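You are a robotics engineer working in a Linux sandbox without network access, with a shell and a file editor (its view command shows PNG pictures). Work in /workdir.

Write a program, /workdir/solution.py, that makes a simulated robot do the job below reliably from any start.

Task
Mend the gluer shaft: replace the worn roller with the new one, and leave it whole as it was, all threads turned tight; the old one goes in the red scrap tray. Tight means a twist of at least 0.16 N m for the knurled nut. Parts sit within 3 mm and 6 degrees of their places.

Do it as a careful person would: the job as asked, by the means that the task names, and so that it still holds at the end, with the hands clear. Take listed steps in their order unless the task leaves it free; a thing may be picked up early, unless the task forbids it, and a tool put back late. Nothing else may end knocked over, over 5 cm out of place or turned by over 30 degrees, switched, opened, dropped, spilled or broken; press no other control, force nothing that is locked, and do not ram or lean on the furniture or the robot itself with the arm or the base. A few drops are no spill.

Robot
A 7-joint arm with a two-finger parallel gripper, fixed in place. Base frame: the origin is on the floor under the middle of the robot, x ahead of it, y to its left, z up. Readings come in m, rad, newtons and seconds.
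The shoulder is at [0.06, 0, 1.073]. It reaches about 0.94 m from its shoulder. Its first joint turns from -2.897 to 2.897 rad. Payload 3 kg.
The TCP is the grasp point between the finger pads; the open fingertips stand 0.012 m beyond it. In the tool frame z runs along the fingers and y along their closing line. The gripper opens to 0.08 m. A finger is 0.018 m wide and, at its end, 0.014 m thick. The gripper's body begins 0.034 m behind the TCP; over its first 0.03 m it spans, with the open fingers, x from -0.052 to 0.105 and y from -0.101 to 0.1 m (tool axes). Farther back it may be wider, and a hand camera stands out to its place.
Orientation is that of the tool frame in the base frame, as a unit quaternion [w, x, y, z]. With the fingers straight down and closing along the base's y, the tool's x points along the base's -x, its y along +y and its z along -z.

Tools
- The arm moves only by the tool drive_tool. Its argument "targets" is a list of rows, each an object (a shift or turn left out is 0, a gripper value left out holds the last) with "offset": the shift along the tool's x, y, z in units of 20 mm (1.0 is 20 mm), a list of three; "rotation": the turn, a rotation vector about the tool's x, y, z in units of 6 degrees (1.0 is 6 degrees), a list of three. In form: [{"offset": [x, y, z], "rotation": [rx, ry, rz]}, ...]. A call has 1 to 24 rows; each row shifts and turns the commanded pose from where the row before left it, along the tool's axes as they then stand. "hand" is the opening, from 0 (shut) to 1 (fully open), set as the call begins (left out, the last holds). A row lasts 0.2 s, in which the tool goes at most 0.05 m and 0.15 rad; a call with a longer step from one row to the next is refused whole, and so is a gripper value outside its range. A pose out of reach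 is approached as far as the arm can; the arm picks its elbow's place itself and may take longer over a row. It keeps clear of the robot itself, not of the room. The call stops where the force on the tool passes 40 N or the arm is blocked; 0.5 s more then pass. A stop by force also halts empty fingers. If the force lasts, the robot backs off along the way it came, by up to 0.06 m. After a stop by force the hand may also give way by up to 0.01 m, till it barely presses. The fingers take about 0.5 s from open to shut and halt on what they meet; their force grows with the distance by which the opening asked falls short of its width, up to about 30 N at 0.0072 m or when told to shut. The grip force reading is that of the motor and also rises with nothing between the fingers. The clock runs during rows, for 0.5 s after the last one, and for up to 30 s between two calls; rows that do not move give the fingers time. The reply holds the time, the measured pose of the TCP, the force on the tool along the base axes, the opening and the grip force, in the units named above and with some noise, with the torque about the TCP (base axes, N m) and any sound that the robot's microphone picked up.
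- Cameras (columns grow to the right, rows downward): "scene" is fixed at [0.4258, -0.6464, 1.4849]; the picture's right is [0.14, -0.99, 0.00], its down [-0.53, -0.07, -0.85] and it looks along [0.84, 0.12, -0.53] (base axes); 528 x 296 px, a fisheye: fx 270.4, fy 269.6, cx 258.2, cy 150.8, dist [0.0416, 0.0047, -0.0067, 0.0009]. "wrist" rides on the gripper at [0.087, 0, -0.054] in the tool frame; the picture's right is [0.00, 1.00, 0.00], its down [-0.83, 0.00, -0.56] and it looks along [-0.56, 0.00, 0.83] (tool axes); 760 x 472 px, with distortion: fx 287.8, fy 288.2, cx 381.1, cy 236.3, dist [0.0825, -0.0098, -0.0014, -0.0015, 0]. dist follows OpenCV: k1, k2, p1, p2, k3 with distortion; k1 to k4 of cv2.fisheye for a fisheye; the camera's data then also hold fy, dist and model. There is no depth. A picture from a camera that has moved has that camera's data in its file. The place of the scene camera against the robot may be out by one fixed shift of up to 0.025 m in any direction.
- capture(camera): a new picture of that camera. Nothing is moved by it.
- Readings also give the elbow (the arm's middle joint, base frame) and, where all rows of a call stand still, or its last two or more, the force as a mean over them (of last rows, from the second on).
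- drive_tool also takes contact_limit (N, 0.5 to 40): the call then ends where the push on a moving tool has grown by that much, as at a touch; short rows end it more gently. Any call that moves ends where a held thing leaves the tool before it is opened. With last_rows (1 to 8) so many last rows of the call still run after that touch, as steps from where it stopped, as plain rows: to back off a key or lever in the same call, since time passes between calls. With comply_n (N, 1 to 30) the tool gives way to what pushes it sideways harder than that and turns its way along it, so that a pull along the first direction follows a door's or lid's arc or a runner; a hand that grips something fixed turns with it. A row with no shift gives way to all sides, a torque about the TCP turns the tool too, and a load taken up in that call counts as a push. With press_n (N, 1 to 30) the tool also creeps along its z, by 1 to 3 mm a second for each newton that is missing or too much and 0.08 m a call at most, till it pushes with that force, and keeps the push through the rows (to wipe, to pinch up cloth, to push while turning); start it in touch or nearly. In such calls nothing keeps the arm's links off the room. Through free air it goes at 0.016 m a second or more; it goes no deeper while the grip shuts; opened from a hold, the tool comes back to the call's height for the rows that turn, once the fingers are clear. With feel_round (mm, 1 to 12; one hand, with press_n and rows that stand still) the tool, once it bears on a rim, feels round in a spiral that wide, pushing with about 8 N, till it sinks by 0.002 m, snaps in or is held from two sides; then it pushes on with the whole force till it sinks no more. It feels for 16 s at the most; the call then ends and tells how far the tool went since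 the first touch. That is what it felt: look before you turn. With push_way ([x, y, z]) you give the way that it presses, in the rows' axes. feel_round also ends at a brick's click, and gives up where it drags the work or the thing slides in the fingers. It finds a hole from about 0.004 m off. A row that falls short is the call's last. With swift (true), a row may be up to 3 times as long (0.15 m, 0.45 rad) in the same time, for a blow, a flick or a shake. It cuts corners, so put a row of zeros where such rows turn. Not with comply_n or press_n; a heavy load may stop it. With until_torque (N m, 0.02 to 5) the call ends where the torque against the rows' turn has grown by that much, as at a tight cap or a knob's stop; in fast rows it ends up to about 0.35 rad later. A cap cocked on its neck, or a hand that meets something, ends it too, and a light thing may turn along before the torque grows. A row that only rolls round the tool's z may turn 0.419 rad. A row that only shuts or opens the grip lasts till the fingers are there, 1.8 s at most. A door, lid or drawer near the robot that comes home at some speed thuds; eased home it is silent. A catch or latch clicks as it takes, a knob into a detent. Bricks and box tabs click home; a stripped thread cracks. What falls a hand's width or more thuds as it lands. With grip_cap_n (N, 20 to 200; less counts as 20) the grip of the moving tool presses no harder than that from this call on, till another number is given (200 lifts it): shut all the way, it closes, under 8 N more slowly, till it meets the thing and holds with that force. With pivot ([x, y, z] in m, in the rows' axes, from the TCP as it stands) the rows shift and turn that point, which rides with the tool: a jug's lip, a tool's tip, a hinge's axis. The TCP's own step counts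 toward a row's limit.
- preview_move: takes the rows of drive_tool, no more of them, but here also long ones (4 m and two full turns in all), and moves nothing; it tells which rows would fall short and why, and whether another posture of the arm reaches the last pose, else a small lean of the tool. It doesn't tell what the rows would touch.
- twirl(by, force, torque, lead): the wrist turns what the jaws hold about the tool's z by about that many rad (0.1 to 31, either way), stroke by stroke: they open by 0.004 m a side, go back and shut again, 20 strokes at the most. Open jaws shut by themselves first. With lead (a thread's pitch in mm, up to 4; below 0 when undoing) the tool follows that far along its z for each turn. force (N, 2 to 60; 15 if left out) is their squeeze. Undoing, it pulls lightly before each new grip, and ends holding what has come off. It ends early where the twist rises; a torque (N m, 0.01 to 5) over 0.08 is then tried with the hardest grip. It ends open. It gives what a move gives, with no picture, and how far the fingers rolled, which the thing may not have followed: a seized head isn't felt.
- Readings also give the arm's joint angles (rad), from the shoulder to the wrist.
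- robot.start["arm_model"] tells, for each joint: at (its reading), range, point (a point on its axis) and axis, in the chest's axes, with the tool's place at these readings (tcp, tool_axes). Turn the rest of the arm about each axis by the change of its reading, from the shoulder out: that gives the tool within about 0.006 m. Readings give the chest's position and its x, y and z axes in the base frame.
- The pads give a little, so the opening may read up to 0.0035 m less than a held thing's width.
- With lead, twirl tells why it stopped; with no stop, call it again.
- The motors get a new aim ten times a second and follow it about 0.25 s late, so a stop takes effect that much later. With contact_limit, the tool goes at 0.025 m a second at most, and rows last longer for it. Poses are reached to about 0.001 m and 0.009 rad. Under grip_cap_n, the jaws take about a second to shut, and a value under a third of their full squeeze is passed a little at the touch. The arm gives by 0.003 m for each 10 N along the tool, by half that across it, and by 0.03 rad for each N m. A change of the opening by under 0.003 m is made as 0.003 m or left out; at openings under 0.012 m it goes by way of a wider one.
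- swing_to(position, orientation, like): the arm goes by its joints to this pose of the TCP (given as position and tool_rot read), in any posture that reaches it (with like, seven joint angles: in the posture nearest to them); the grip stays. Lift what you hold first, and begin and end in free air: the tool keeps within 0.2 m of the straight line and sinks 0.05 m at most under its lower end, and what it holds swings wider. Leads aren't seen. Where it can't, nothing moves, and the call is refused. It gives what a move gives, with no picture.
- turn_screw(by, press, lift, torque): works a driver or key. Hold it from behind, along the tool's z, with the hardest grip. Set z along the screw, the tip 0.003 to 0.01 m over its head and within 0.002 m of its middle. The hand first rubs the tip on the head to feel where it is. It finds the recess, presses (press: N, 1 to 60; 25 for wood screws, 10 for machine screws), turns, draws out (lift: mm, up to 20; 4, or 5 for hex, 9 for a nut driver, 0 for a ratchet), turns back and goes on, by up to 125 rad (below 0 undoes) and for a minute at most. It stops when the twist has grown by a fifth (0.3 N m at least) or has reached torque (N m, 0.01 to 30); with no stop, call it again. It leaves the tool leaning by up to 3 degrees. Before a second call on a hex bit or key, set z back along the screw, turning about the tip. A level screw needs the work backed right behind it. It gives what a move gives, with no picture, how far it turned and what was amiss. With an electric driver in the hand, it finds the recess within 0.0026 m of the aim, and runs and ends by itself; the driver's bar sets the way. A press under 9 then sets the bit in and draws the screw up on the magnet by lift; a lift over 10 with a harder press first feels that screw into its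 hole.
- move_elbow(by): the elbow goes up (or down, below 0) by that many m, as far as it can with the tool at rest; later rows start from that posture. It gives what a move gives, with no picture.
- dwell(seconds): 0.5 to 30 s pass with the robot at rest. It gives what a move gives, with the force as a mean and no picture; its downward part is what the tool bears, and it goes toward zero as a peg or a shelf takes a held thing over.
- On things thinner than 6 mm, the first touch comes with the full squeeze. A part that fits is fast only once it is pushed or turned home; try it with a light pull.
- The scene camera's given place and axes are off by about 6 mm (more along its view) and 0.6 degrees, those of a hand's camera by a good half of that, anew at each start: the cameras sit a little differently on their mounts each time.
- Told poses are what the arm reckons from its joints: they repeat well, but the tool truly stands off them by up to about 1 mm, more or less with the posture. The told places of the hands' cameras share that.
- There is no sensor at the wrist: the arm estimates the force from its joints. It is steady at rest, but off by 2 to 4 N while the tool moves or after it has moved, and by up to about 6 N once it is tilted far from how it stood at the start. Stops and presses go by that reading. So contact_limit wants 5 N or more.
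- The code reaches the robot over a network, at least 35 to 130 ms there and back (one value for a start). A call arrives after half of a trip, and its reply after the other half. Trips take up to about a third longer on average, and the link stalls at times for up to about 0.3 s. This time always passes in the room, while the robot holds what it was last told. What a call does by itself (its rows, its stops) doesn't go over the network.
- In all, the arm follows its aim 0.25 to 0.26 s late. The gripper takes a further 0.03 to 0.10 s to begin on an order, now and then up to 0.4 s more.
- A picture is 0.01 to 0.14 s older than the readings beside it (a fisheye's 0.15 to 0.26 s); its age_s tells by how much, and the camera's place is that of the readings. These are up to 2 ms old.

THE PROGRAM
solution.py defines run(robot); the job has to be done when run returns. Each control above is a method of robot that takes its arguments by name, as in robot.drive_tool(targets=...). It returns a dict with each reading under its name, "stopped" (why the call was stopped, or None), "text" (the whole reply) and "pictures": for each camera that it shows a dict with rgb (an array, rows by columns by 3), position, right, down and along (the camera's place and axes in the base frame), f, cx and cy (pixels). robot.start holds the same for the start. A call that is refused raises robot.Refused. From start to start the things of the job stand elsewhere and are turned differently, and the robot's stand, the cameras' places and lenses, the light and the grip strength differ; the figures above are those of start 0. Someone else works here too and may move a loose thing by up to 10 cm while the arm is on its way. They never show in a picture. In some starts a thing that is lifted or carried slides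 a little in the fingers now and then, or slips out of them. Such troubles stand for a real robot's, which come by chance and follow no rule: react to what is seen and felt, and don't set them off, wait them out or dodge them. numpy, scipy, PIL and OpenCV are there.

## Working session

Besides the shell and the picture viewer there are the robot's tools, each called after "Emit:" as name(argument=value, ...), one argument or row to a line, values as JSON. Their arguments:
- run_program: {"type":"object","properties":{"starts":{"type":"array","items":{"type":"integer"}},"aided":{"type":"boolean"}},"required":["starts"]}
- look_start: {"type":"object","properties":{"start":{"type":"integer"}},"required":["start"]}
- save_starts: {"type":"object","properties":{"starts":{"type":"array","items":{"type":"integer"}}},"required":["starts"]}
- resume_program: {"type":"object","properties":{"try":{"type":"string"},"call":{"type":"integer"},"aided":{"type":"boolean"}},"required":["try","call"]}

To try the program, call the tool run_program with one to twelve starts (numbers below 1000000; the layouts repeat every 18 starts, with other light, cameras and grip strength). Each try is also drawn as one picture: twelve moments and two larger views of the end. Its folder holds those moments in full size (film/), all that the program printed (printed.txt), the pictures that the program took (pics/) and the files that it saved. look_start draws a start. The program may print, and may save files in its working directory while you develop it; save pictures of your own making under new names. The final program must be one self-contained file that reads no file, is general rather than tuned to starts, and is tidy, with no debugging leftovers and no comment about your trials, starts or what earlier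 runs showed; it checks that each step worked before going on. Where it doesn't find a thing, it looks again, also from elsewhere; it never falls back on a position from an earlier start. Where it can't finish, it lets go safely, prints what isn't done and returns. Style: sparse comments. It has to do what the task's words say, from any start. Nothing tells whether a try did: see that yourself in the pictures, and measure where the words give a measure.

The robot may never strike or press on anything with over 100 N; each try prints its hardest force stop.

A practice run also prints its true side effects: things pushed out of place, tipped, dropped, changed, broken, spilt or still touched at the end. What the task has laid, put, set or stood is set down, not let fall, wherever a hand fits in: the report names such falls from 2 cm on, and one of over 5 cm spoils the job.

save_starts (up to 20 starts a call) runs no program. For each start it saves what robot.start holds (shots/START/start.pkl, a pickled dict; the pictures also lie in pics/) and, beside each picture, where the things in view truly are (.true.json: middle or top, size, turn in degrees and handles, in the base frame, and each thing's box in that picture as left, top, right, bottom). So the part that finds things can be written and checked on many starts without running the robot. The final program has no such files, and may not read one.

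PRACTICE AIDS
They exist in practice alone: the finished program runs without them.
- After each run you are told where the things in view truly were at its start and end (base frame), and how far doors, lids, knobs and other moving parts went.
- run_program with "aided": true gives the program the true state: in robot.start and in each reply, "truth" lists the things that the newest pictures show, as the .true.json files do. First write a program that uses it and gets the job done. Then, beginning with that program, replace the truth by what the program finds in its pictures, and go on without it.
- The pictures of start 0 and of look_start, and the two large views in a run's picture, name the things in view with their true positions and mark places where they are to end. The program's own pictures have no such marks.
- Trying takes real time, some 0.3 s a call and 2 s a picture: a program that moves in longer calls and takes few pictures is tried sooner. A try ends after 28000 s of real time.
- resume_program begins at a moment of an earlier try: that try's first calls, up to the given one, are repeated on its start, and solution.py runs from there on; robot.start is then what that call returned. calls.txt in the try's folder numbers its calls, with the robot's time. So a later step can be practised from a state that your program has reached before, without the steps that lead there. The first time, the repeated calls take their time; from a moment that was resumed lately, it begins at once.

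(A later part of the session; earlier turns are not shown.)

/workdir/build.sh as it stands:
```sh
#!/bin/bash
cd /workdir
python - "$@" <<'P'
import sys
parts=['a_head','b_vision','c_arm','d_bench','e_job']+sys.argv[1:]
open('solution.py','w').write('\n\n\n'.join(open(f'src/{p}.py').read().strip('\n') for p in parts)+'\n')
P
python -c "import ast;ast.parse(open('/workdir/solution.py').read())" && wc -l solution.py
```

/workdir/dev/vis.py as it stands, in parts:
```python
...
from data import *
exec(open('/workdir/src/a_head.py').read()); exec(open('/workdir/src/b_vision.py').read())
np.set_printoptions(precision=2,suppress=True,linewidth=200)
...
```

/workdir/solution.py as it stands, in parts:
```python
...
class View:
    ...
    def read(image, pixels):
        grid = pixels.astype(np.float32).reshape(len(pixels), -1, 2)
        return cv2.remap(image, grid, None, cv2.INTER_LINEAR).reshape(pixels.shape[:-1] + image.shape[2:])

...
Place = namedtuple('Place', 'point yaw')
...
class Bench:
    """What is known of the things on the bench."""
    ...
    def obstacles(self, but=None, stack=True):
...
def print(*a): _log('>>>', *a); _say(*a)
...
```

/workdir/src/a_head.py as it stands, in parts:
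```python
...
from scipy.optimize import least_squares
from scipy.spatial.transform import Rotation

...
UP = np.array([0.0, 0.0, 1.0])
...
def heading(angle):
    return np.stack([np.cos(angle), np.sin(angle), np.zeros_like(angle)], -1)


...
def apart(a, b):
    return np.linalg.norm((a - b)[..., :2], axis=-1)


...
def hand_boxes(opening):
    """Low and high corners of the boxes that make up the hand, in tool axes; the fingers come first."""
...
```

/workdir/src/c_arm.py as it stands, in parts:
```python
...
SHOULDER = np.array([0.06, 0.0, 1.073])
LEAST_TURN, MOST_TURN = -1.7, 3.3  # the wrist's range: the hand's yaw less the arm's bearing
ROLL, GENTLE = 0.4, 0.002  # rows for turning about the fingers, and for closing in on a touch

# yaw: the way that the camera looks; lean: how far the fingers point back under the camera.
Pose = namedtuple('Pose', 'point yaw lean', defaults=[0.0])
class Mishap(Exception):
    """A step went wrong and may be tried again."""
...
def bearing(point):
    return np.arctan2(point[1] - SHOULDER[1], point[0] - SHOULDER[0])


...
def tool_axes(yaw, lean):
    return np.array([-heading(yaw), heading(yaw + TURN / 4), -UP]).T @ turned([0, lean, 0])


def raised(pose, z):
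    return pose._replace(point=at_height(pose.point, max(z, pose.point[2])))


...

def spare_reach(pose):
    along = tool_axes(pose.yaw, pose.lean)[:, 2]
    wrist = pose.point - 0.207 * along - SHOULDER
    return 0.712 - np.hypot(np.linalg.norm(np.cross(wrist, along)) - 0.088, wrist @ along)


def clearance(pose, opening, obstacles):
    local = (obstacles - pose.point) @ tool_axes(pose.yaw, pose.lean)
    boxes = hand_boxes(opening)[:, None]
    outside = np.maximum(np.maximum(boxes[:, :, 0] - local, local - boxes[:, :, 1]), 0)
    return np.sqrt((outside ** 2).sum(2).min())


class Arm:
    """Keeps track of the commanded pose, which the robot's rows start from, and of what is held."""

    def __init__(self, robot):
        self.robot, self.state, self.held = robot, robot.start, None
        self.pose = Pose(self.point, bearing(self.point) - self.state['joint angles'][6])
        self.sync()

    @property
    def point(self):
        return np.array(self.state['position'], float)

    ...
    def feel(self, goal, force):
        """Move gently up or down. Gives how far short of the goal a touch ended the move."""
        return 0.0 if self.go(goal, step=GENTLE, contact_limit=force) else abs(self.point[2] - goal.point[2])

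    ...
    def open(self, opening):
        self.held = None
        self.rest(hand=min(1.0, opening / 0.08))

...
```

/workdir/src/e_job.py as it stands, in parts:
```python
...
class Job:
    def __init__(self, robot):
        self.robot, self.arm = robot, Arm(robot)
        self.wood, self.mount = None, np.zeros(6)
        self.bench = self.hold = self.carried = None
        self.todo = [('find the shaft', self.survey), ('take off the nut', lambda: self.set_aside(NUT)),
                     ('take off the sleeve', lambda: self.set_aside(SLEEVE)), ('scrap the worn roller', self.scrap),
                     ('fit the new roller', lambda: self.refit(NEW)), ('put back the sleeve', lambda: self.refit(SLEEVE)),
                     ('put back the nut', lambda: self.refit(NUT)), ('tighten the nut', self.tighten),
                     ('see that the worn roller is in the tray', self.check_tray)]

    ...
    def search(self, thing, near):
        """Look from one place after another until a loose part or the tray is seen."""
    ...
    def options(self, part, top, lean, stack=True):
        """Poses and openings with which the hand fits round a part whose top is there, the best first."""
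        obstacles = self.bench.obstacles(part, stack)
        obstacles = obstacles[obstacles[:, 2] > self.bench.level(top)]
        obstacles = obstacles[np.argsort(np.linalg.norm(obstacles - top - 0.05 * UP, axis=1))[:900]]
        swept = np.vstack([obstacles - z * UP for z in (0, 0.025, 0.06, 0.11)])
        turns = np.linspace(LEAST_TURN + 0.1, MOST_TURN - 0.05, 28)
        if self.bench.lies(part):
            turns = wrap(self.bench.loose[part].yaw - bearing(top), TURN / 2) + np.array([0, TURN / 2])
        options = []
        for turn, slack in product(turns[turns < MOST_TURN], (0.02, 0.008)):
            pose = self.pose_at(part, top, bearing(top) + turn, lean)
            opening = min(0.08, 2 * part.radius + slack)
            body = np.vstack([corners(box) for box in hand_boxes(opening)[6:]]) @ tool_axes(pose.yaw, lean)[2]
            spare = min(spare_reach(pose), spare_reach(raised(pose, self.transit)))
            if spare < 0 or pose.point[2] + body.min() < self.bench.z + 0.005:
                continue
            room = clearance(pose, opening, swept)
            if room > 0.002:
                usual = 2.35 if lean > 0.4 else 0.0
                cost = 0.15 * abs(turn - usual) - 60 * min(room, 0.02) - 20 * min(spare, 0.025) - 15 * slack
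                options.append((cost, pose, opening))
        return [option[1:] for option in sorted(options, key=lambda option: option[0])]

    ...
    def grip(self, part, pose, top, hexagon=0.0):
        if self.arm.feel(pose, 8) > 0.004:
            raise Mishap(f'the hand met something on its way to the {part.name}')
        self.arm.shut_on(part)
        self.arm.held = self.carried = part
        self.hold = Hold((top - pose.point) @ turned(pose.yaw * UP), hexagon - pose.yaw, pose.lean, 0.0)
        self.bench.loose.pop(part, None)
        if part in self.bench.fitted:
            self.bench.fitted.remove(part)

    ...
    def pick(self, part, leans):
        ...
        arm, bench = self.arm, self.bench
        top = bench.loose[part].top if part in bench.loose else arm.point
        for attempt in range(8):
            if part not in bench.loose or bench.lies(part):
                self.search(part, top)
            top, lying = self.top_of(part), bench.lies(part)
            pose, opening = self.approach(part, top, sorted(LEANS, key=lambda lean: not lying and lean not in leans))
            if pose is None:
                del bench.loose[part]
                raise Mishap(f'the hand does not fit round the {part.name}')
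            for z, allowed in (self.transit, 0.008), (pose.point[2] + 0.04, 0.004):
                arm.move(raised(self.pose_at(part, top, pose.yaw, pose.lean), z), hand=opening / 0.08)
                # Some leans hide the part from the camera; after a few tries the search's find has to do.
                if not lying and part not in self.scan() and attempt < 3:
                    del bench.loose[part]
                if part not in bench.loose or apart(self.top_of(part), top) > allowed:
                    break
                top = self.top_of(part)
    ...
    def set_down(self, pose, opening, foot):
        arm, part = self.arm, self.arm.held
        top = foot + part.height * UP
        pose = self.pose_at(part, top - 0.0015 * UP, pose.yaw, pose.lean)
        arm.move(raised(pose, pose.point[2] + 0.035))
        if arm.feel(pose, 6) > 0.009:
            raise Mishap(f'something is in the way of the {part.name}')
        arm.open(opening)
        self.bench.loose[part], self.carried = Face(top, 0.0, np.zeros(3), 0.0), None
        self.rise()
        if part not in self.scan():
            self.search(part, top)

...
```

```bash
cd /workdir; cat src/b_vision.py
```

```text
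# ---------------------------------------------------------------- seeing

class View:
    """A wrist picture. Its tones are brightness and the two colour values, all against the wood."""

    def __init__(self, picture, wood=None, mount=np.zeros(6)):
        self.lens = picture
        self.remount(mount)
        rgb = picture['rgb'].astype(np.float32)
        log = np.log(cv2.GaussianBlur(rgb, (0, 0), 0.7) + 4)
        self.wood = self.commonest_brown(log) if wood is None else wood
        log -= self.wood
        self.rgb = cv2.GaussianBlur(rgb, (0, 0), 0.6) / np.exp(self.wood)
        self.tones = np.dstack([log[..., 1], log[..., 0] - log[..., 1], log[..., 2] - log[..., 1]])
        self.open = np.ones(rgb.shape[:2], np.float32)

    @staticmethod
    def commonest_brown(log):
        log = log[::4, ::4].reshape(-1, 3)
        colour = log[:, ::2] - log[:, 1:2]
        middle = np.array([0.2, -0.27])
        for reach in 0.2, 0.12, 0.07, 0.07:
            distance = np.linalg.norm(colour - middle, axis=1)
            near = distance <= max(reach, distance.min())
            middle = np.median(colour[near], 0)
        return (np.median(log[near, 1]) + np.array([middle[0], 0, middle[1]])).astype(np.float32)

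    def remount(self, mount):
        axes = np.array([self.lens['right'], self.lens['down'], self.lens['along']]).T
        self.eye = self.lens['position'] + axes @ mount[:3]
        self.axes = axes @ turned(mount[3:])

    def project(self, points):
        local = (points - self.eye) @ self.axes
        depth = np.maximum(local[..., 2], 1e-3)
        x, y = np.clip(local[..., 0] / depth, -2, 2), np.clip(local[..., 1] / depth, -2, 2)
        k1, k2, p1, p2 = self.lens['dist'][:4]
        r2 = x * x + y * y
        gain = 1 + k1 * r2 + k2 * r2 * r2
        u = x * gain + 2 * p1 * x * y + p2 * (r2 + 2 * x * x)
        v = y * gain + 2 * p2 * x * y + p1 * (r2 + 2 * y * y)
        return np.stack([self.lens['cx'] + self.lens['f'] * u, self.lens['cy'] + self.lens['fy'] * v], -1)

    def on_level(self, pixel, z):
        matrix = np.array([[self.lens['f'], 0, self.lens['cx']], [0, self.lens['fy'], self.lens['cy']], [0, 0, 1]])
        ray = self.axes @ np.append(cv2.undistortPoints(np.float64([[pixel]]), matrix, self.lens['dist']), 1)
        return self.eye + ray * (z - self.eye[2]) / min(ray[2], -0.05)

    def hull(self, points):
        return cv2.convexHull(self.project(points).round().astype(np.int32))

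    def hide(self, points):
        outline = self.hull(points)
        cv2.fillConvexPoly(self.open, outline, 0)
        cv2.polylines(self.open, [outline], True, 0, 12)

    @staticmethod
    def read(image, pixels):
        grid = pixels.astype(np.float32).reshape(len(pixels), -1, 2)
        return cv2.remap(image, grid, None, cv2.INTER_LINEAR).reshape(pixels.shape[:-1] + image.shape[2:])

    def sample(self, points):
        pixels = self.project(points)
        return self.read(self.tones, pixels), self.read(self.open, pixels) > 0.99

    def edges(self, points, outward, contrast, reach):
        """Near each point, the strongest drop of a mix of red, green and blue in the outward direction."""
        pixels = self.project(points)
        along = self.project(points + 1e-4 * np.cross(outward, UP)) - pixels
        normal = along[:, ::-1] * [1, -1] / np.maximum(np.linalg.norm(along, axis=1, keepdims=True), 1e-9)
        normal *= np.sign(((self.project(points + 1e-4 * outward) - pixels) * normal).sum(1, keepdims=True))
        steps = np.arange(-reach - 1.5, reach + 1.6, 0.5)
        lines = pixels[:, None] + steps[:, None] * normal[:, None]
        profile = self.read(self.rgb, lines) @ np.array(contrast, float)
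        drop = profile[:, :-4] - profile[:, 4:]
        best = np.argmax(drop[:, 1:-1] * np.exp(-0.3 * (steps[3:-3] / reach) ** 2), 1) + 1
        a, b, c = (drop[np.arange(len(best)), best + k] for k in (-1, 0, 1))
        shift = steps[best + 2] + 0.25 * (a - c) / np.minimum(a - 2 * b + c, -1e-6)
        found = (b > 0.04) & (b >= a) & (b >= c) & (self.read(self.open, lines)[np.arange(len(best)), best + 2] > 0.99)
        return found, (pixels + shift[:, None] * normal)[found], normal[found]


def like(tones, colour, spread):
    return np.exp(-((tones[..., 1] - colour[0]) ** 2 + (tones[..., 2] - colour[1]) ** 2) / (2 * spread ** 2))


def fit(model, start, doubt, reaches):
    """Move a model's outlines onto the edges in the pictures. Gives its values and the share of points that fit."""
    start, doubt = np.array(start, float), np.array(doubt, float)
    x = np.zeros(len(start))
    for reach in reaches:
        seen = [view.edges(points, outward, contrast, reach) for view, points, outward, contrast in model(start + x * doubt)]

        def misfit(x):
            return np.concatenate([((view.project(points[found]) - pixels) * normal).sum(1)
                                   for (view, points, _, _), (found, pixels, normal) in zip(model(start + x * doubt), seen)])

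        scale = max(0.4, reach / 5)

        def cost(x):
            miss = misfit(x)
            return np.concatenate([np.sign(miss) * scale * np.sqrt(np.log1p((miss / scale) ** 2)), 0.5 * x])

        x = least_squares(cost, x, diff_step=None, ftol=1e-4, xtol=1e-4, max_nfev=25).x
    return start + x * doubt, np.sum(np.abs(misfit(x)) < 1.2) / sum(len(found) for found, _, _ in seen)


def box_sides(centre, yaw, size):
    """Points along the four sides of a rectangle, and the outward direction at each."""
    side = np.repeat(np.arange(4), 20)
    outward, along = heading(yaw + side * TURN / 4), heading(yaw + (side + 1) * TURN / 4)
    half = np.array(size)[:, None]
    return centre + half[side % 2] * outward + np.tile(np.linspace(-0.8, 0.8, 20), 4)[:, None] * half[1 - side % 2] * along, outward


def rim_outline(view, part, top, axes=np.eye(3)):
    """A roller's hub, or the silhouette of the nut or sleeve."""
    outward = heading((np.arange(60) + 0.5) * TURN / 60) @ axes.T
    if part.hexed:
        return view, top + part.face * outward, outward, (0, 0, 1)
    near = outward @ (view.eye - top) > part.face
    if part is NUT:
        return view, top + part.face * outward - np.outer(near, part.height * axes[:, 2]), outward, (0, 1, -1)
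    return view, top + part.face * outward - np.outer(near, part.height * axes[:, 2]), outward, (-1, 0, 1)


def bore_outline(view, part, top, yaw, axes):
    angle = (np.arange(60) + 0.5) * TURN / 60
    normal = np.round(angle / (TURN / 6)) * TURN / 6 if part.hexed else angle
    rim = heading(angle + yaw) / np.cos(angle - normal)[:, None]
    return view, top + part.bore * rim @ axes.T, -heading(normal + yaw) @ axes.T, (0.4, 0.4, 0.2)


Face = namedtuple('Face', 'top yaw tilt share')
Place = namedtuple('Place', 'point yaw')


def fit_face(view, part, top, doubt_z=1e-5, doubt_tilt=1e-5):
    """Exact middle of a top face, the turn of its hexagon, its tilt, and how well it fits."""
    def model(x):
        axes = turned([x[4], x[5], 0])
        return [rim_outline(view, part, x[:3], axes), bore_outline(view, part, x[:3], x[3], axes)]

    angle = np.arange(72) * TURN / 72
    x = np.concatenate([top, [0, 0, 0]])
    for reaches in (5, 3), (3, 2):
        ring = x[:3] + 1.08 * part.bore * heading(angle) @ turned([x[4], x[5], 0]).T
        x[3] = np.angle(view.sample(ring)[0][:, 0] @ np.exp(6j * angle)) / 6 if part.hexed else 0
        x, share = fit(model, x, [0.004, 0.004, doubt_z, 0.2, doubt_tilt, doubt_tilt], reaches)
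    return Face(x[:3], x[3], np.array([x[4], x[5], 0]), share)


def band(image, inner, outer, pixel):
    """Mean of an image over a ring round each of its points."""
    span = np.arange(-int(outer / pixel), int(outer / pixel) + 1) * pixel
    radius = np.hypot(span, span[:, None])
    ring = ((radius >= inner) & (radius <= outer)).astype(np.float32)
    return cv2.filter2D(image.astype(np.float32), -1, ring / ring.sum(), borderType=cv2.BORDER_CONSTANT)


def level_grid(centre, half, pixel):
    span = np.arange(-half, half + pixel / 2, pixel)
    return centre + np.stack(np.broadcast_arrays(span, span[:, None], 0), -1)


def face_scores(view, part, grid, pixel):
    """How much each point of a level grid looks like the middle of the part's top face, up to 1."""
    tones, clear = view.sample(grid)
    inner, outer = part.bore * (1.16 if part.hexed else 1) + 0.001, part.face - 0.001
    face = like(tones, NUT.colour, 0.2) if part is NUT else like(tones, PALE, 0.13)
    bright = band(tones[..., 0], inner, outer, pixel)
    rough = np.sqrt(np.maximum(band(tones[..., 0] ** 2, inner, outer, pixel) - bright ** 2, 0))
    step = bright - band(tones[..., 0], 0, part.bore - 0.0015, pixel)
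    score = band(face * clear, inner, outer, pixel) * np.clip(step / (0.25 + 2 * rough), 0, 1)
    if part.hexed:
        tyre = band((tones[..., 1] > 0.07) * clear, part.face + 0.0015, part.radius - 0.001, pixel)
        return score * np.clip(2 * tyre - 0.4, 0, 1)
    beyond = band(face * (tones[..., 0] > bright - 0.25), part.face + 0.0012, part.face + 0.0035, pixel)
    tyre = band(tones[..., 1] > 0.12, 0.0215, 0.027, pixel) if part is SLEEVE else 0
    return score * np.clip(1.5 - 1.6 * beyond, 0, 1) * np.clip(1.6 - 1.6 * tyre, 0, 1)


def blotchy(view, top):
    """Whether a roller's tyre is patchy with wear, not of one even colour."""
    tones, clear = view.sample(np.array([circle(top, radius, 72) for radius in (0.0215, 0.023, 0.0245)]))
    bright = tones[..., 0].mean(0)
    patches = np.abs(bright - sum(np.roll(bright, k) for k in range(-6, 7)) / 13)[clear.all(0)]
    return len(patches) > 0 and np.median(patches) > 0.02


def likely_tops(view, part, centre, half, least, possible=lambda points: True):
    grid = level_grid(centre, half + 0.03, 0.002)
    score = face_scores(view, part, grid, 0.002) * (apart(grid, centre) <= 1.42 * half) * possible(grid)
    tops = []
    while len(tops) < 3 and score.max() > least:
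        tops.append(grid[np.unravel_index(np.argmax(score), score.shape)])
        score *= apart(grid, tops[-1]) > 0.02
    return tops


def find_standing(view, part, centre, half, possible):
    """The top face of a part that stands on the bench within half of centre, or None."""
    best = None
    for top in likely_tops(view, part, centre + part.height * UP, half, 0.15, possible):
        close = np.linalg.norm(top - view.eye) < 0.17
        face = fit_face(view, part, top, 0.003 if close else 1e-5, 0.03 if close else 1e-5)
        if part.hexed and blotchy(view, face.top) != (part is WORN):
            continue
        match = face_scores(view, part, level_grid(face.top, 0.03, 0.001), 0.001)[29:32, 29:32].max()
        if match * face.share > (best.share if best else 0.3):
            best = face._replace(share=match * face.share)
    return best


def find_held(view, part, top):
    """The top face of the part in the fingers, which should be near top, or None."""
    faces = [fit_face(view, part, start, 0.005, 0.1) for start in [top] + likely_tops(view, part, top, 0.016, 0.05)]
    best = max(faces, key=lambda face: face.share)
    return best if best.share > 0.45 else None


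def find_on_shaft(view, part, foot):
    """How far over its seat the part sits as the topmost one on the shaft, or None."""
    def model(top):
        rim = rim_outline(view, part, top)
        if part is not SLEEVE:
            return [rim]
        bore = bore_outline(view, part, top, 0, np.eye(3))
        far = rim[2] @ (view.eye - top) < 0
        return [(view, rim[1][far], rim[2][far], rim[3]), (view, bore[1][~far], bore[2][~far], bore[3])]

    seated = foot + (part.seat + part.height) * UP
    best = (0.3 if part is NUT else 0.5), None
    for gap in np.arange(0, SHAFT_TIP - part.seat + 0.002, 0.003):
        face = view.sample(circle(seated + gap * UP, part.face - 0.003))[0]
        if like(face, NUT.colour if part is NUT else PALE, 0.25).mean() < 0.45:
            continue
        top, share = fit(model, seated + gap * UP, [0.0004, 0.0004, 0.003], (6, 3, 2))
        if part.hexed:
            share *= np.mean(view.sample(circle(top, 0.023))[0][:, 1] > 0.07)
        if share > best[0] and apart(top, foot) < 0.003 and top[2] > seated[2] - 0.003:
            best = share, top[2] - seated[2]
    return best[1]


def blobs(mask, least, most=8):
    count, labels, stats, middles = cv2.connectedComponentsWithStats(mask.astype(np.uint8))
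    order = sorted(range(1, count), key=lambda k: -stats[k, cv2.CC_STAT_AREA])
    return [(middles[k], labels == k) for k in order[:most] if stats[k, cv2.CC_STAT_AREA] >= least]


def find_lying(view, part, bench, possible):
    """A part on its side, or None. Its top is given as if it stood upright round its middle; its yaw is its axis."""
    def outline(middle, yaw):
        ring = circle(0, part.radius, 20)[:, :2] @ [heading(yaw + TURN / 4), UP]
        ends = [middle + ring + side * part.height * heading(yaw) for side in (-0.5, 0.5)]
        return cv2.convexHull(view.project(np.vstack(ends)).astype(np.float32))

    def centroid(polygon):
        moments = cv2.moments(polygon)
        return np.array([moments['m10'], moments['m01']]) / max(moments['m00'], 1e-6)

    rivals = [like(view.tones, colour, 1) for colour in (WOOD, RED, BLUE, PALE, NUT.colour) if colour != part.colour]
    mask = np.uint8(view.open * like(view.tones, part.colour, 1) > np.max(rivals, 0) - 0.005)
    mask = cv2.morphologyEx(cv2.morphologyEx(mask, cv2.MORPH_OPEN, np.ones((3, 3))), cv2.MORPH_CLOSE, np.ones((5, 5)))
    best = None
    for _, blob in blobs(mask, 120, 30):
        shape = cv2.convexHull(cv2.findNonZero(blob.astype(np.uint8))).astype(np.float32)
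        middle = view.on_level(centroid(shape), bench + part.radius)
        if apart(middle, view.eye) > 0.3 or not possible(middle):
            continue
        for yaw in np.arange(0, TURN / 2, 0.06):
            shifted = view.on_level(2 * centroid(shape) - centroid(outline(middle, yaw)), middle[2])
            model = outline(shifted, yaw)
            common = cv2.intersectConvexConvex(shape, model)[0]
            share = common / (cv2.contourArea(shape) + cv2.contourArea(model) - common)
            if share > (best.share if best else 0.83):
                best = Face(shifted + part.height / 2 * UP, yaw, TURN / 4 * heading(yaw + TURN / 4), share)
    return best


def find_stand(view):
    """Foot of the shaft: under a yellow nut, a blue plate of the right size with wood all round it."""
    best = 0.15, None
    for pixel, _ in blobs(like(view.tones, NUT.colour, 0.2) * view.open > 0.6, 40):
        for drop in np.arange(0.08, 0.7, 0.004):
            nut = view.on_level(pixel, view.eye[2] - drop)
            foot = nut - (NUT.seat + 0.011) * UP
            rings = [circle(nut, 0.014), circle(nut, 0.029), circle(foot + 0.01 * UP, 0.044), circle(foot, 0.095)]
            tones, clear = view.sample(np.array(rings))
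            yellow = like(tones, NUT.colour, 0.25).mean(1)
            score = yellow[0] * (1 - yellow[1]) * (like(tones[2], BLUE, 0.25) * clear[2]).mean()
            score *= (like(tones[3], WOOD, 0.1) * clear[3]).mean()
            best = max(best, (score, foot), key=lambda pair: pair[0])
    return best[1]


def plate_yaw(views, foot):
    """The plate's long axis, from its two ears and its four corners."""
    angle = np.arange(120) * TURN / 120
    ears = square = 0
    for view in views:
        tones, clear = view.sample(np.array([circle(foot + 0.01 * UP, r, 120) for r in (0.06, 0.066)]))
        square += (like(tones, BLUE, 0.25) * clear).sum(0) @ np.exp(4j * angle)
        tones, clear = view.sample(np.array([circle(foot + 0.005 * UP, r, 120) for r in (0.06, 0.074)]))
        ears += (like(tones, PALE, 0.12) * (tones[..., 0] < 0) * clear).sum(0) @ np.exp(2j * angle)
    yaw = np.angle(-square) / 4
    return yaw if (ears * np.exp(-2j * yaw)).real > 0 else yaw + TURN / 4


def calibrate(views, foot, yaw, doubt_z, reaches=(24, 14, 9, 5, 3, 2)):
    """Fit the shaft's foot, the plate's turn and the camera's error on its mount to views from several sides."""
    def in_sight(view):
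        ray = (box_sides(foot, yaw, PLATE)[0] - view.eye)[:, :2]
        nearest = np.clip(ray @ (foot - view.eye)[:2] / (ray * ray).sum(1), 0, 1)
        return apart(view.eye[:2] + nearest[:, None] * ray, foot[:2]) > 0.034

    def model(x):
        points, outward = box_sides(x[:3] + PLATE[2] * UP, x[3], PLATE)
        outlines = []
        for view, seen in zip(views, sights):
            view.remount(x[4:])
            outlines.append((view, points[seen], outward[seen], (-1, 0, 1)))
            outlines.append(rim_outline(view, NUT, x[:3] + (NUT.seat + NUT.height) * UP))
        return outlines

    sights = [in_sight(view) for view in views]
    doubt = [0.01, 0.01, doubt_z, 0.1, 0.003, 0.003, 0.006, 0.005, 0.005, 0.005]
    x, share = fit(model, np.concatenate([foot, [yaw], np.zeros(6)]), doubt, reaches)
    model(x)
    return x[:3], x[3], x[4:], share


def find_tray(view, bench):
    def model(x):
        points, outward = box_sides(at_height(x, bench), x[2], TRAY)
        far = ((view.eye - points) * outward).sum(1, keepdims=True) < 0
        return [(view, points + np.where(far, TRAY[2] * UP, 0.004 * UP - 0.001 * outward), outward, (1, -1, 0))]

    for pixel, blob in blobs((like(view.tones, RED, 0.22) > 0.5) & (view.tones[..., 1] > 0.42) & (view.open > 0), 300):
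        grid = level_grid(view.on_level(pixel, bench + 0.015), 0.12, 0.002)
        inside = view.read(blob.astype(np.float32), view.project(grid)) > 0.5
        if inside.sum() < 1000:
            continue
        box = cv2.boxPoints(cv2.minAreaRect(np.float32(grid[inside][:, :2])))
        long = max(box[1] - box[0], box[2] - box[1], key=np.linalg.norm)
        x, share = fit(model, [*box.mean(0), np.arctan2(long[1], long[0])], [0.02, 0.02, 0.3], (12, 6, 4))
        if share > 0.4:
            return Place(at_height(x, bench), x[2])
    return None


def find_card(views, foot):
    """The middle of the instruction card's lower edge and the way that it leans, or None."""
    best = 25, None
    along, depth = np.arange(-0.55, 0.55, 0.005), np.arange(0.05, 0.5, 0.005)
    for angle in np.arange(0, TURN, 0.03):
        grid = foot + depth[:, None, None] * heading(angle) + along[:, None] * heading(angle + TURN / 4)
        edge = 0
        for view in views:
            tones, clear = view.sample(grid)
            wood, paper = (like(tones, WOOD, 0.1) > 0.5) & clear, (like(tones, PALE, 0.08) > 0.5) & clear
            edge = edge + (wood[:-3] & paper[3:] & (tones[3:, :, 0] > tones[:-3, :, 0] + 0.25))
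        row = np.argmax(edge.sum(1))
        if edge[row].sum() > best[0]:
            run = along[np.convolve(edge[row] > 0, np.ones(7), 'same') > 4]
            if len(run):
                middle = foot + depth[row + 1] * heading(angle) + (run[0] + run[-1]) / 2 * heading(angle + TURN / 4)
                best = edge[row].sum(), Place(middle, angle)
    return best[1]
```

```bash
cd /workdir; ls runs | tail -15; grep -n "approach\|Trying\|STOP" runs/038_start119/log.txt | cut -c1-260 | head -30; grep -h "approach" runs/03[78]*/log.txt | awk '{print $2,$3,$(NF-8),$(NF-7),$(NF-6)}' | sort | uniq -c | sort -k2,2 -k6,6n | head -80
```

```text
037_start39
037_start51
037_start52
038_start108
038_start109
038_start110
038_start111
038_start112
038_start113
038_start114
038_start115
038_start116
038_start117
038_start118
038_start119
20:#17 21.1 survey.touch_tip.feel n=23 {'contact_limit': 6} p=[0.4769, 0.4785, 0.8971] F=[0.2, -1.9, 0.3] Tz=0.04 w=0.0 g=18.3 q3=0.023 STOP stopped in row 18: the force on the tool changed by as much as was ask 
22:#19 24.0 survey.touch_tip.feel n=13 {'contact_limit': 6} p=[0.4771, 0.4779, 0.8969] F=[0.8, -0.7, 1.1] Tz=-0.03 w=0.0 g=18.3 q3=0.023 STOP stopped in row 7: the force on the tool changed by as much as was aske 
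86:#70 124.4 set_aside.park._ap.approach.travel n=5  p=[0.356, 0.6118, 0.9296] F=[2.4, -0.4, 0.9] Tz=-0.04 w=0.0397 g=23.6 q3=0.157  
87:      approach knurled nut [0.3565 0.612  0.7539] turn 0.02 lean 0.0 open 0.06 room 0.0440 spare 0.109
91:#73 131.0 set_aside.park.set_down.feel n=18 {'contact_limit': 6} p=[0.3576, 0.6122, 0.7532] F=[2.4, 0.9, 1.6] Tz=-0.07 w=0.0397 g=23.8 q3=0.108 STOP stopped in row 18: the force on the tool changed by as much as was ask 
106:#88 154.4 set_aside.park._ap.approach.travel n=5  p=[0.4212, 0.3062, 0.9293] F=[1.8, 0.3, 0.8] Tz=0.05 w=0.0319 g=24.1 q3=-0.009  
107:      approach spacer sleeve [0.4214 0.3071 0.7659] turn 0.02 lean 0.0 open 0.052000000000000005 room 0.0354 spare 0.311
112:#91 160.6 set_aside.park.set_down.feel n=18 {'contact_limit': 6} p=[0.4224, 0.3068, 0.757] F=[-0.1, -1.8, 3.1] Tz=-0.12 w=0.0319 g=24.0 q3=-0.019 STOP stopped in row 18: the force on the tool changed by as much as was ask 
124:#101 172.6 scrap.free.take_off._ap.approach.travel n=18  p=[0.473, 0.4782, 0.9299] F=[-0.4, 1.6, 0.4] Tz=-0.19 w=0.08 g=0.1 q3=0.054  
125:      approach worn roller [0.477  0.4783 0.8404] turn 2.35 lean 0.73 open 0.076 room 0.0711 spare 0.237
133:#110 193.1 scrap._ap.approach.travel n=9  p=[0.6233, 0.3729, 0.9293] F=[-0.2, 0.2, -1.6] Tz=-0.11 w=0.0555 g=23.8 q3=-0.049  
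134:      approach worn roller [0.6255 0.3695 0.7659] turn 1.45 lean 0.73 open 0.064 room 0.0031 spare 0.076
143:#117 201.1 scrap.set_down.feel n=18 {'contact_limit': 6} p=[0.6246, 0.3735, 0.7724] F=[0.1, 0.7, 0.0] Tz=0.03 w=0.0555 g=23.7 q3=-0.072 STOP stopped in row 12: the arm was blocked; the commanded pose is now the  
144:>>> Trying again: something is in the way of the worn roller.
146:      approach worn roller [0.6255 0.3693 0.7659] turn 1.45 lean 0.73 open 0.064 room 0.0025 spare 0.076
155:#126 213.2 scrap.set_down.feel n=18 {'contact_limit': 6} p=[0.6193, 0.3669, 0.7752] F=[1.2, 2.0, 0.8] Tz=-0.24 w=0.0555 g=23.6 q3=-0.052 STOP stopped in row 17: the arm was blocked (forearm on something outside); 
156:>>> Trying again: something is in the way of the worn roller.
158:#129 216.3 scrap._ap.approach.travel n=1  p=[0.6245, 0.3717, 0.9296] F=[1.0, 0.6, -1.8] Tz=-0.23 w=0.0555 g=24.0 q3=-0.028  
159:      approach worn roller [0.6256 0.3695 0.7659] turn 1.45 lean 0.73 open 0.064 room 0.0024 spare 0.076
168:#136 226.2 scrap.set_down.feel n=18 {'contact_limit': 6} p=[0.6189, 0.3668, 0.774] F=[0.3, -1.3, -1.6] Tz=-0.15 w=0.0555 g=23.6 q3=-0.035 STOP stopped in row 17: the arm was blocked (forearm on something outside); 
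169:>>> Trying again: something is in the way of the worn roller.
171:#139 229.1 scrap._ap.approach.travel n=1  p=[0.6246, 0.3727, 0.9298] F=[-0.6, -0.6, -0.9] Tz=0.0 w=0.0555 g=23.9 q3=-0.007  
172:      approach worn roller [0.6255 0.3699 0.7659] turn 1.45 lean 0.73 open 0.064 room 0.0021 spare 0.076
181:#146 238.9 scrap.set_down.feel n=18 {'contact_limit': 6} p=[0.6191, 0.366, 0.7746] F=[0.1, 1.1, -2.2] Tz=-0.21 w=0.0555 g=24.3 q3=-0.019 STOP stopped in row 17: the arm was blocked (forearm on something outside); 
182:>>> Trying again: something is in the way of the worn roller.
184:#149 241.8 scrap._ap.approach.travel n=1  p=[0.6235, 0.3733, 0.9297] F=[-0.2, 0.1, -0.9] Tz=-0.18 w=0.0555 g=24.0 q3=0.01  
185:      approach worn roller [0.6254 0.3698 0.7659] turn 1.45 lean 0.73 open 0.064 room 0.0022 spare 0.076
194:#156 250.3 scrap.set_down.feel n=18 {'contact_limit': 6} p=[0.624, 0.3724, 0.7671] F=[1.6, 0.5, -3.2] Tz=-0.16 w=0.0555 g=23.7 q3=-0.003 STOP stopped in row 14: the arm was blocked; the commanded pose is now the  
195:>>> Trying again: something is in the way of the worn roller.
197:      approach worn roller [0.6255 0.3698 0.7659] turn 1.45 lean 0.73 open 0.064 room 0.0022 spare 0.076
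      1 109.9 set_aside.park._ap.approach.travel 0.3367, 0.9301] F=[0.4,
      1 109.9 set_aside.park._ap.approach.travel 0.3837, 0.9301] F=[-0.2,
      1 110.6 set_aside.park._ap.approach.travel 0.501, 0.9288] F=[0.7,
      1 111.0 set_aside.park._ap.approach.travel 0.473, 0.9284] F=[0.1,
      1 111.7 set_aside.park._ap.approach.travel 0.1558, 0.9298] F=[-0.2,
      1 112.0 set_aside.park._ap.approach.travel 0.6215, 0.9299] F=[-1.5,
      1 112.1 set_aside.park._ap.approach.travel 0.6165, 0.9311] F=[-1.6,
      1 112.3 set_aside.park._ap.approach.travel -0.0018, 0.9293] F=[0.5,
      1 112.5 set_aside.park._ap.approach.travel 0.6513, 0.93] F=[0.3,
      1 115.1 set_aside.park._ap.approach.travel 0.5461, 0.9308] F=[0.3,
      1 116.9 set_aside.park._ap.approach.travel 0.2062, 0.9304] F=[0.4,
      1 120.7 set_aside.park._ap.approach.travel 0.5843, 0.9296] F=[0.7,
      1 121.8 set_aside.park._ap.approach.travel 0.5842, 0.93] F=[-1.9,
      1 124.4 set_aside.park._ap.approach.travel 0.6118, 0.9296] F=[2.4,
      1 135.1 set_aside.park._ap.approach.travel 0.5013, 0.9298] F=[-1.3,
      1 137.8 set_aside.park._ap.approach.travel 0.4709, 0.9302] F=[0.9,
      1 138.4 set_aside.park._ap.approach.travel 0.6166, 0.9291] F=[0.3,
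      1 138.7 set_aside.park._ap.approach.travel 0.0804, 0.9301] F=[-1.3,
      1 139.3 set_aside.park._ap.approach.travel 0.3957, 0.9291] F=[1.0,
      1 139.3 set_aside.park._ap.approach.travel 0.6529, 0.9305] F=[1.6,
      1 140.5 set_aside.park._ap.approach.travel 0.4758, 0.9306] F=[-0.2,
      1 140.9 set_aside.park._ap.approach.travel 0.5193, 0.9319] F=[-0.3,
      1 141.1 set_aside.park._ap.approach.travel 0.0376, 0.9294] F=[0.8,
      1 141.4 set_aside.park._ap.approach.travel 0.1551, 0.9304] F=[0.9,
      1 142.4 set_aside.park._ap.approach.travel 0.5694, 0.9299] F=[0.5,
      1 149.3 set_aside.park._ap.approach.travel 0.0891, 0.9308] F=[-1.0,
      1 149.8 set_aside.park._ap.approach.travel 0.4415, 0.9295] F=[0.2,
      1 150.9 set_aside.park._ap.approach.travel left the tool;
      1 152.0 set_aside.park._ap.approach.travel 0.4278, 0.9303] F=[-0.9,
      1 154.4 set_aside.park._ap.approach.travel 0.3062, 0.9293] F=[1.8,
      1 155.0 scrap.free.take_off._ap.approach.travel 0.3374, 0.9306] F=[0.2,
      1 155.9 scrap.free.take_off._ap.approach.travel 0.2523, 0.9302] F=[-2.8,
      1 156.2 scrap.free.take_off._ap.approach.travel 0.5472, 0.9293] F=[1.8,
      1 156.8 scrap.free.take_off._ap.approach.travel 0.5733, 0.9299] F=[2.2,
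      1 157.8 scrap.free.take_off._ap.approach.travel 0.5482, 0.9302] F=[1.2,
      1 158.2 scrap.free.take_off._ap.approach.travel 0.6881, 0.9307] F=[-0.8,
      1 158.8 scrap.free.take_off._ap.approach.travel 0.0024, 0.9298] F=[-1.8,
      1 158.9 scrap.free.take_off._ap.approach.travel 0.0032, 0.9296] F=[0.2,
      1 160.1 scrap.free.take_off._ap.approach.travel 0.7234, 0.9298] F=[0.6,
      1 163.8 set_aside.park._ap.approach.travel 0.419, 0.9297] F=[-1.6,
      1 165.4 scrap.free.take_off._ap.approach.travel 0.547, 0.9293] F=[-2.9,
      1 167.4 scrap.free.take_off._ap.approach.travel 0.4471, 0.9301] F=[-0.9,
      1 168.4 scrap.free.take_off._ap.approach.travel 0.0532, 0.9296] F=[1.4,
      1 168.6 set_aside.park._ap.approach.travel 0.5187, 0.9306] F=[0.2,
      1 169.4 scrap.free.take_off._ap.approach.travel 0.5466, 0.9304] F=[0.2,
      1 171.6 scrap.free.take_off._ap.approach.travel 0.4485, 0.93] F=[0.5,
      1 172.6 scrap.free.take_off._ap.approach.travel 0.4782, 0.9299] F=[-0.4,
      1 173.2 scrap.free.take_off._ap.approach.travel 0.5826, 0.9296] F=[-1.2,
      1 174.9 scrap._ap.approach.travel 0.2659, 0.93] F=[0.8,
      1 175.1 scrap._ap.approach.travel 0.1688, 0.9301] F=[-2.8,
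      1 175.9 scrap._ap.approach.travel 0.3462, 0.9296] F=[-0.1,
      1 176.3 scrap._ap.approach.travel 0.6272, 0.9296] F=[1.3,
      1 177.6 scrap._ap.approach.travel 0.4809, 0.9306] F=[0.0,
      1 178.1 scrap._ap.approach.travel 0.4813, 0.9309] F=[0.1,
      1 178.3 scrap._ap.approach.travel -0.1546, 0.9302] F=[-2.3,
      1 178.9 scrap._ap.approach.travel -0.1555, 0.9297] F=[-0.5,
      1 179.7 scrap._ap.approach.travel 0.5967, 0.9291] F=[0.6,
      1 181.6 scrap.free.take_off._ap.approach.travel 0.5724, 0.9297] F=[-1.1,
      1 185.0 scrap._ap.approach.travel 0.4789, 0.9299] F=[-2.5,
      1 185.0 scrap._ap.approach.travel 0.5771, 0.9305] F=[0.8,
      1 186.2 scrap._ap.approach.travel 0.5746, 0.9305] F=[0.4,
      1 186.4 scrap.free.take_off._ap.approach.travel 0.6877, 0.931] F=[-1.8,
      1 187.2 scrap._ap.approach.travel 0.63, 0.9302] F=[0.9,
      1 189.1 scrap._ap.approach.travel -0.1256, 0.9308] F=[1.1,
      1 189.4 refit.fetch.pick._ap.approach.travel 0.1855, 0.9303] F=[0.8,
      1 189.4 scrap._ap.approach.travel 0.4776, 0.9295] F=[0.1,
      1 191.9 refit.fetch.pick._ap.approach.travel -0.0315, 0.9298] F=[-0.6,
      1 193.0 refit.fetch.pick._ap.approach.travel 0.6242, 0.9307] F=[-0.5,
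      1 193.1 scrap._ap.approach.travel 0.3729, 0.9293] F=[-0.2,
      1 193.3 refit.fetch.pick._ap.approach.travel 0.5897, 0.9297] F=[1.1,
      1 193.3 scrap.park._ap.approach.travel 0.6388, 0.9299] F=[-0.4,
      1 193.9 refit.fetch.pick._ap.approach.travel 0.4427, 0.9299] F=[-0.4,
      1 194.7 refit.fetch.pick._ap.approach.travel 0.4141, 0.9311] F=[-0.6,
      1 194.8 refit.fetch.pick._ap.approach.travel 0.1046, 0.9298] F=[0.7,
      1 195.6 refit.fetch.pick._ap.approach.travel 0.1005, 0.9301] F=[0.4,
      1 196.9 refit.fetch.pick._ap.approach.travel -0.1739, 0.9303] F=[2.2,
      1 197.1 refit.fetch.pick._ap.approach.travel 0.1226, 0.9291] F=[-0.6,
      1 197.4 refit.fetch.pick._ap.approach.travel -0.1733, 0.9299] F=[0.4,
      1 198.2 refit.fetch.pick._ap.approach.travel -0.174, 0.9294] F=[0.0,
      1 198.5 refit.fetch.pick._ap.approach.travel -0.1736, 0.9297] F=[1.8,
```

```bash
cd /workdir; cp -r src src_bak_038; python - <<'P'
import re
p='src/c_arm.py'; s=open(p).read()
old=s[s.index("def clearance(pose, opening, obstacles):"):s.index("class Arm:")]
new='''def wrist_balls(pose):
    """Middles of balls that take in the wrist, with its bulge to one side, and the end of the forearm."""
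    along = tool_axes(pose.yaw, pose.lean)[:, 2]
    hub = pose.point - 0.207 * along
    span = np.linalg.norm(hub - SHOULDER)
    pitch = np.arcsin((SHOULDER - hub)[2] / span) + np.arccos(min(1, (span ** 2 + 0.09) / (0.9 * span)))
    back = np.sin(pitch) * UP - np.cos(pitch) * heading(bearing(hub))
    side = np.cross(along, back) / np.sqrt(1.0001 - (along @ back) ** 2)
    offsets = np.array([[0, 0], [0.075, 0], [0.07, 0.08], [0.04, 0.16], [0, 0.24]])
    # With the forearm almost in line with the hand, the bulge may be on either side.
    sides = [side, -side] if along @ back < -0.8 else [side]
    return np.vstack([hub + 0.088 * np.cross(side, along) + offsets @ [side, back] for side in sides])


def clearance(pose, opening, obstacles):
    local = (obstacles - pose.point) @ tool_axes(pose.yaw, pose.lean)
    boxes = hand_boxes(opening)[:, None]
    outside = np.maximum(np.maximum(boxes[:, :, 0] - local, local - boxes[:, :, 1]), 0)
    return min(np.sqrt((outside ** 2).sum(2).min()), cdist(wrist_balls(pose), obstacles).min() - WRIST_RADIUS)


'''
s=s.replace(old,new)
s=s.replace("ROLL, GENTLE = 0.4, 0.002  # rows for turning about the fingers, and for closing in on a touch\n","ROLL, GENTLE = 0.4, 0.002  # rows for turning about the fingers, and for closing in on a touch\nWRIST_RADIUS = 0.065\n")
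open(p,'w').write(s)
p='src/a_head.py'; s=open(p).read()
s=s.replace("from scipy.spatial.transform","from scipy.spatial.distance import cdist\nfrom scipy.spatial.transform")
open(p,'w').write(s)
p='src/e_job.py'; s=open(p).read()
s=s.replace("""        obstacles = obstacles[np.argsort(np.linalg.norm(obstacles - top - 0.05 * UP, axis=1))[:900]]
""","")
s=s.replace("""            spare = min(spare_reach(pose), spare_reach(raised(pose, self.transit)))
            if spare < 0 or pose.point[2] + body.min() < self.bench.z + 0.005:
                continue
""","""            low = min(pose.point[2] + body.min(), wrist_balls(pose)[:, 2].min() - WRIST_RADIUS)
            spare = min(spare_reach(pose), spare_reach(raised(pose, self.transit)))
            if spare < 0 or low < self.bench.z + 0.005 or any(alike(pose, other) for other in self.blocked):
                continue
""")
s=s.replace("""        self.bench = self.hold = self.carried = None
""","""        self.bench = self.hold = self.carried = None
        self.blocked = []
""")
s=s.replace("""        if self.arm.feel(pose, 8) > 0.004:
            raise Mishap(f'the hand met something on its way to the {part.name}')
""","""        if self.arm.feel(pose, 8) > 0.004:
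            self.blocked.append(pose)
            raise Mishap(f'the hand met something on its way to the {part.name}')
""")
s=s.replace("""        if arm.feel(pose, 6) > 0.009:
            raise""","""        if arm.feel(pose, 7) > 0.009:
            self.blocked.append(pose)
            raise""")
s=s.replace("""                del bench.loose[part]
                raise Mishap(f'the hand does not fit round""","""                del bench.loose[part], self.blocked[:]
                raise Mishap(f'the hand does not fit round""")
open(p,'w').write(s)
p='src/c_arm.py'; s=open(p).read()
s=s.replace('''def spare_reach(pose):''','''def alike(a, b):
    return apart(a.point, b.point) < 0.015 and abs(a.yaw - b.yaw) < 0.3 and abs(a.lean - b.lean) < 0.1


def spare_reach(pose):''')
open(p,'w').write(s)
P
./build.sh; cat > /tmp/t.py <<'P'
import sys,time; sys.path.insert(0,'/workdir')
from solution import *
import glob,re
# replay the approach choices of past runs against the new clearance
for f in sorted(glob.glob('runs/03[78]*/log.txt')):
    L=open(f).read().split('\n')
    cal=[l for l in L if 'calibrate' in l][-1]
    foot=np.array([float(x) for x in re.search(r'array\(\[(.*?)\]',cal).group(1).split(',')])
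    card=[l for l in L if 'find_card' in l][-1]
    m=re.search(r'array\(\[(.*?)\]\), yaw=(?:np.float64\()?([-\d.]+)',card)
    card=m and Place(np.array([float(x) for x in m.group(1).split(',')]),float(m.group(2)))
    b=Bench(Place(foot,0.0),card,[]); b.fitted=[]
    out=[]
    for l in L:
        m=re.match(r'\s+approach (.*?) \[(.*?)\] turn (\S+) lean (\S+)',l)
        if not m: continue
        top=np.array([float(x) for x in m.group(2).split()]); turn,lean=float(m.group(3)),float(m.group(4))
        if lean==0: continue
        pose=Pose(top-0.008*UP,bearing(top)+turn,lean)
        d=cdist(wrist_balls(pose),b.obstacles()).min()-WRIST_RADIUS
        o=f'{m.group(1)[:4]} t{turn} l{lean} {d:.3f} z{wrist_balls(pose)[:,2].min()-WRIST_RADIUS-0.74:.3f}'
        if o not in out: out.append(o)
    print(f[5:-8],' | '.join(out[:5]))
t=time.process_time(); ob=b.obstacles(); sw=np.vstack([ob]*4)
for i in range(56): clearance(pose,0.08,sw)
print(len(sw),time.process_time()-t)
P
python /tmp/t.py
```

```text
1378 solution.py
037_start1816 worn t2.35 l0.73 0.117 z0.142 | worn t1.63 l0.73 0.163 z0.114
037_start39 worn t2.35 l0.73 0.116 z0.147 | worn t3.25 l0.73 0.013 z0.070
037_start51 worn t2.35 l0.73 0.117 z0.144 | worn t2.89 l0.73 0.008 z0.040
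037_start52 worn t2.35 l0.73 0.117 z0.142 | worn t1.63 l0.73 0.163 z0.114
038_start108 worn t2.35 l0.73 0.118 z0.139 | worn t3.25 l0.73 -0.019 z0.052
038_start109 worn t2.35 l0.73 0.115 z0.155 | worn t3.07 l0.73 0.036 z0.030
038_start110 worn t2.35 l0.73 0.114 z0.156 | worn t2.89 l0.73 -0.030 z0.070
038_start111 worn t2.35 l0.73 0.116 z0.147 | worn t3.25 l0.73 0.016 z0.068
038_start112 worn t2.35 l0.73 0.114 z0.156 | worn t-1.42 l0.73 0.113 z0.150
038_start113 worn t2.35 l0.73 0.118 z0.136 | worn t-1.24 l0.73 0.139 z0.146 | new  t2.89 l0.2 0.012 z0.131 | new  t0.02 l0.2 0.224 z0.169
038_start114 worn t2.35 l0.73 0.117 z0.143 | worn t2.89 l0.73 0.005 z0.040
038_start115 worn t2.35 l0.73 0.120 z0.128 | worn t2.35 l0.73 0.261 z0.075
038_start116 worn t2.35 l0.73 0.117 z0.143 | worn t2.89 l0.73 0.007 z0.040
038_start117 worn t2.35 l0.73 0.114 z0.155 | worn t1.81 l0.73 0.148 z0.120
038_start118 worn t2.35 l0.73 0.115 z0.150 | worn t3.07 l0.73 0.146 z0.049
038_start119 worn t2.35 l0.73 0.115 z0.153 | worn t1.45 l0.73 -0.034 z0.099 | worn t2.35 l0.73 0.227 z0.064
4476 0.13470873299999997
```

```bash
cd /workdir; grep -h "thread_on.*press" runs/03[78]*/log.txt | sed -E 's/refit.thread_on.slides_on.press.rest n=5//' | cut -c1-200 | grep -B1 feel_round | head -60
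```

```text
#136 216.9  {'press_n': 10, 'comply_n': 3} p=[0.4777, 0.5498, 0.8846] F=[-1.1, -3.7, 8.8] Tz=0.04 w=0.055 g=42.4 q3=-0.002  
#137 221.3  {'press_n': 10, 'feel_round': 3} p=[0.4769, 0.5486, 0.8511] F=[0.5, -1.2, 2.0] Tz=0.09 w=0.055 g=43.1 q3=0.003 STOP stopped in row 5: it sank and bears again, or is held from two sides;  
--
#190 279.4  {'press_n': 6, 'comply_n': 3} p=[0.4759, 0.548, 0.8973] F=[-1.0, -0.7, 6.3] Tz=0.02 w=0.0393 g=42.7 q3=0.035  
#191 282.3  {'press_n': 6, 'feel_round': 3} p=[0.4754, 0.5471, 0.8906] F=[-0.6, -1.4, 2.2] Tz=0.07 w=0.0393 g=43.0 q3=0.037 STOP stopped in row 5: it sank and bears again, or is held from two sides;  
#147 245.8  {'press_n': 10, 'comply_n': 3} p=[0.1936, 0.6898, 0.8847] F=[-2.0, -1.5, 8.7] Tz=0.34 w=0.0551 g=33.1 q3=0.01  
#148 249.9  {'press_n': 10, 'feel_round': 3} p=[0.1934, 0.6894, 0.8516] F=[-0.2, 0.3, 1.6] Tz=0.23 w=0.0551 g=32.7 q3=0.012 STOP stopped in row 5: the force on the tool passed its limit at 40 N (the  
--
#197 290.6  {'press_n': 6, 'comply_n': 3} p=[0.6901, 0.3359, 0.8938] F=[1.2, -0.8, 0.5] Tz=0.08 w=0.0384 g=36.1 q3=0.028  
#198 308.0  {'press_n': 6, 'feel_round': 3} p=[0.69, 0.3364, 0.8905] F=[1.0, 1.8, 5.1] Tz=0.04 w=0.0384 g=35.5 q3=0.031  
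--
#182 285.6  {'press_n': 6, 'comply_n': 3} p=[0.6756, 0.0503, 0.8943] F=[0.2, -0.2, 0.1] Tz=0.11 w=0.0398 g=25.7 q3=0.024  
#183 290.9  {'press_n': 6, 'feel_round': 3} p=[0.6752, 0.0501, 0.8902] F=[0.5, -0.9, 2.7] Tz=0.1 w=0.0396 g=25.6 q3=0.023 STOP stopped in row 5: it sank and bears again, or is held from two sides;  
--
#180 274.0  {'press_n': 6, 'comply_n': 3} p=[0.7243, -0.0, 0.8936] F=[-0.1, -0.5, 0.0] Tz=0.17 w=0.0386 g=33.4 q3=0.009  
#181 290.0  {'press_n': 6, 'feel_round': 3} p=[0.7244, 0.0002, 0.8901] F=[0.0, 0.2, 1.4] Tz=0.05 w=0.0386 g=32.8 q3=0.005 STOP stopped in row 5: it sank and bears again, or is held from two sides;  
--
#212 315.4  {'press_n': 6, 'comply_n': 3} p=[0.0005, 0.5766, 0.8953] F=[-1.1, -0.2, -0.1] Tz=0.22 w=0.0397 g=38.6 q3=0.049  
#213 330.5  {'press_n': 6, 'feel_round': 3} p=[0.001, 0.576, 0.891] F=[-0.6, 2.6, 2.0] Tz=0.14 w=0.0394 g=38.2 q3=0.07 STOP stopped in row 5: it sank and bears again, or is held from two sides;  
--
#202 312.5  {'press_n': 6, 'comply_n': 3} p=[0.1507, 0.7256, 0.8971] F=[0.5, -0.6, 3.6] Tz=0.2 w=0.0384 g=31.0 q3=-0.01  
#203 315.4  {'press_n': 6, 'feel_round': 3} p=[0.1509, 0.7246, 0.8905] F=[-0.6, 1.2, 1.3] Tz=0.12 w=0.0384 g=31.3 q3=-0.009 STOP stopped in row 5: it sank and bears again, or is held from two sides;  
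--
#159 255.6  {'press_n': 10, 'comply_n': 3} p=[0.5842, 0.5837, 0.8838] F=[-1.1, -3.4, 9.6] Tz=0.18 w=0.0554 g=28.0 q3=0.003  
#160 261.6  {'press_n': 6, 'feel_round': 3} p=[0.5834, 0.5833, 0.8505] F=[-0.8, -0.4, 2.8] Tz=0.16 w=0.0554 g=27.6 q3=-0.009 STOP stopped in row 5: it sank and bears again, or is held from two sides; 
--
#189 292.0  {'press_n': 6, 'comply_n': 3} p=[0.4784, 0.5482, 0.8937] F=[-2.1, -0.9, -0.7] Tz=0.2 w=0.0394 g=40.9 q3=0.03  
#190 303.6  {'press_n': 6, 'feel_round': 3} p=[0.478, 0.5487, 0.8907] F=[-0.1, -0.5, 1.2] Tz=0.22 w=0.039 g=40.3 q3=0.038 STOP stopped in row 5: it sank and bears again, or is held from two sides;  
--
#137 215.0  {'press_n': 10, 'comply_n': 3} p=[0.4071, 0.5486, 0.883] F=[-1.9, -2.9, 8.8] Tz=0.1 w=0.0552 g=26.6 q3=0.047  
#138 220.1  {'press_n': 6, 'feel_round': 3} p=[0.4061, 0.5475, 0.8501] F=[1.0, 1.7, 1.0] Tz=0.15 w=0.0552 g=26.2 q3=0.047 STOP stopped in row 5: the force on the tool passed its limit at 40 N (the  
--
#180 269.0  {'press_n': 6, 'comply_n': 3} p=[0.4067, 0.5482, 0.8932] F=[-0.1, 0.4, -0.3] Tz=0.0 w=0.0391 g=26.0 q3=0.005  
#181 274.2  {'press_n': 6, 'feel_round': 3} p=[0.407, 0.5486, 0.8897] F=[-0.8, 0.5, 2.7] Tz=0.08 w=0.0385 g=24.8 q3=0.007 STOP stopped in row 5: it sank and bears again, or is held from two sides;  
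```

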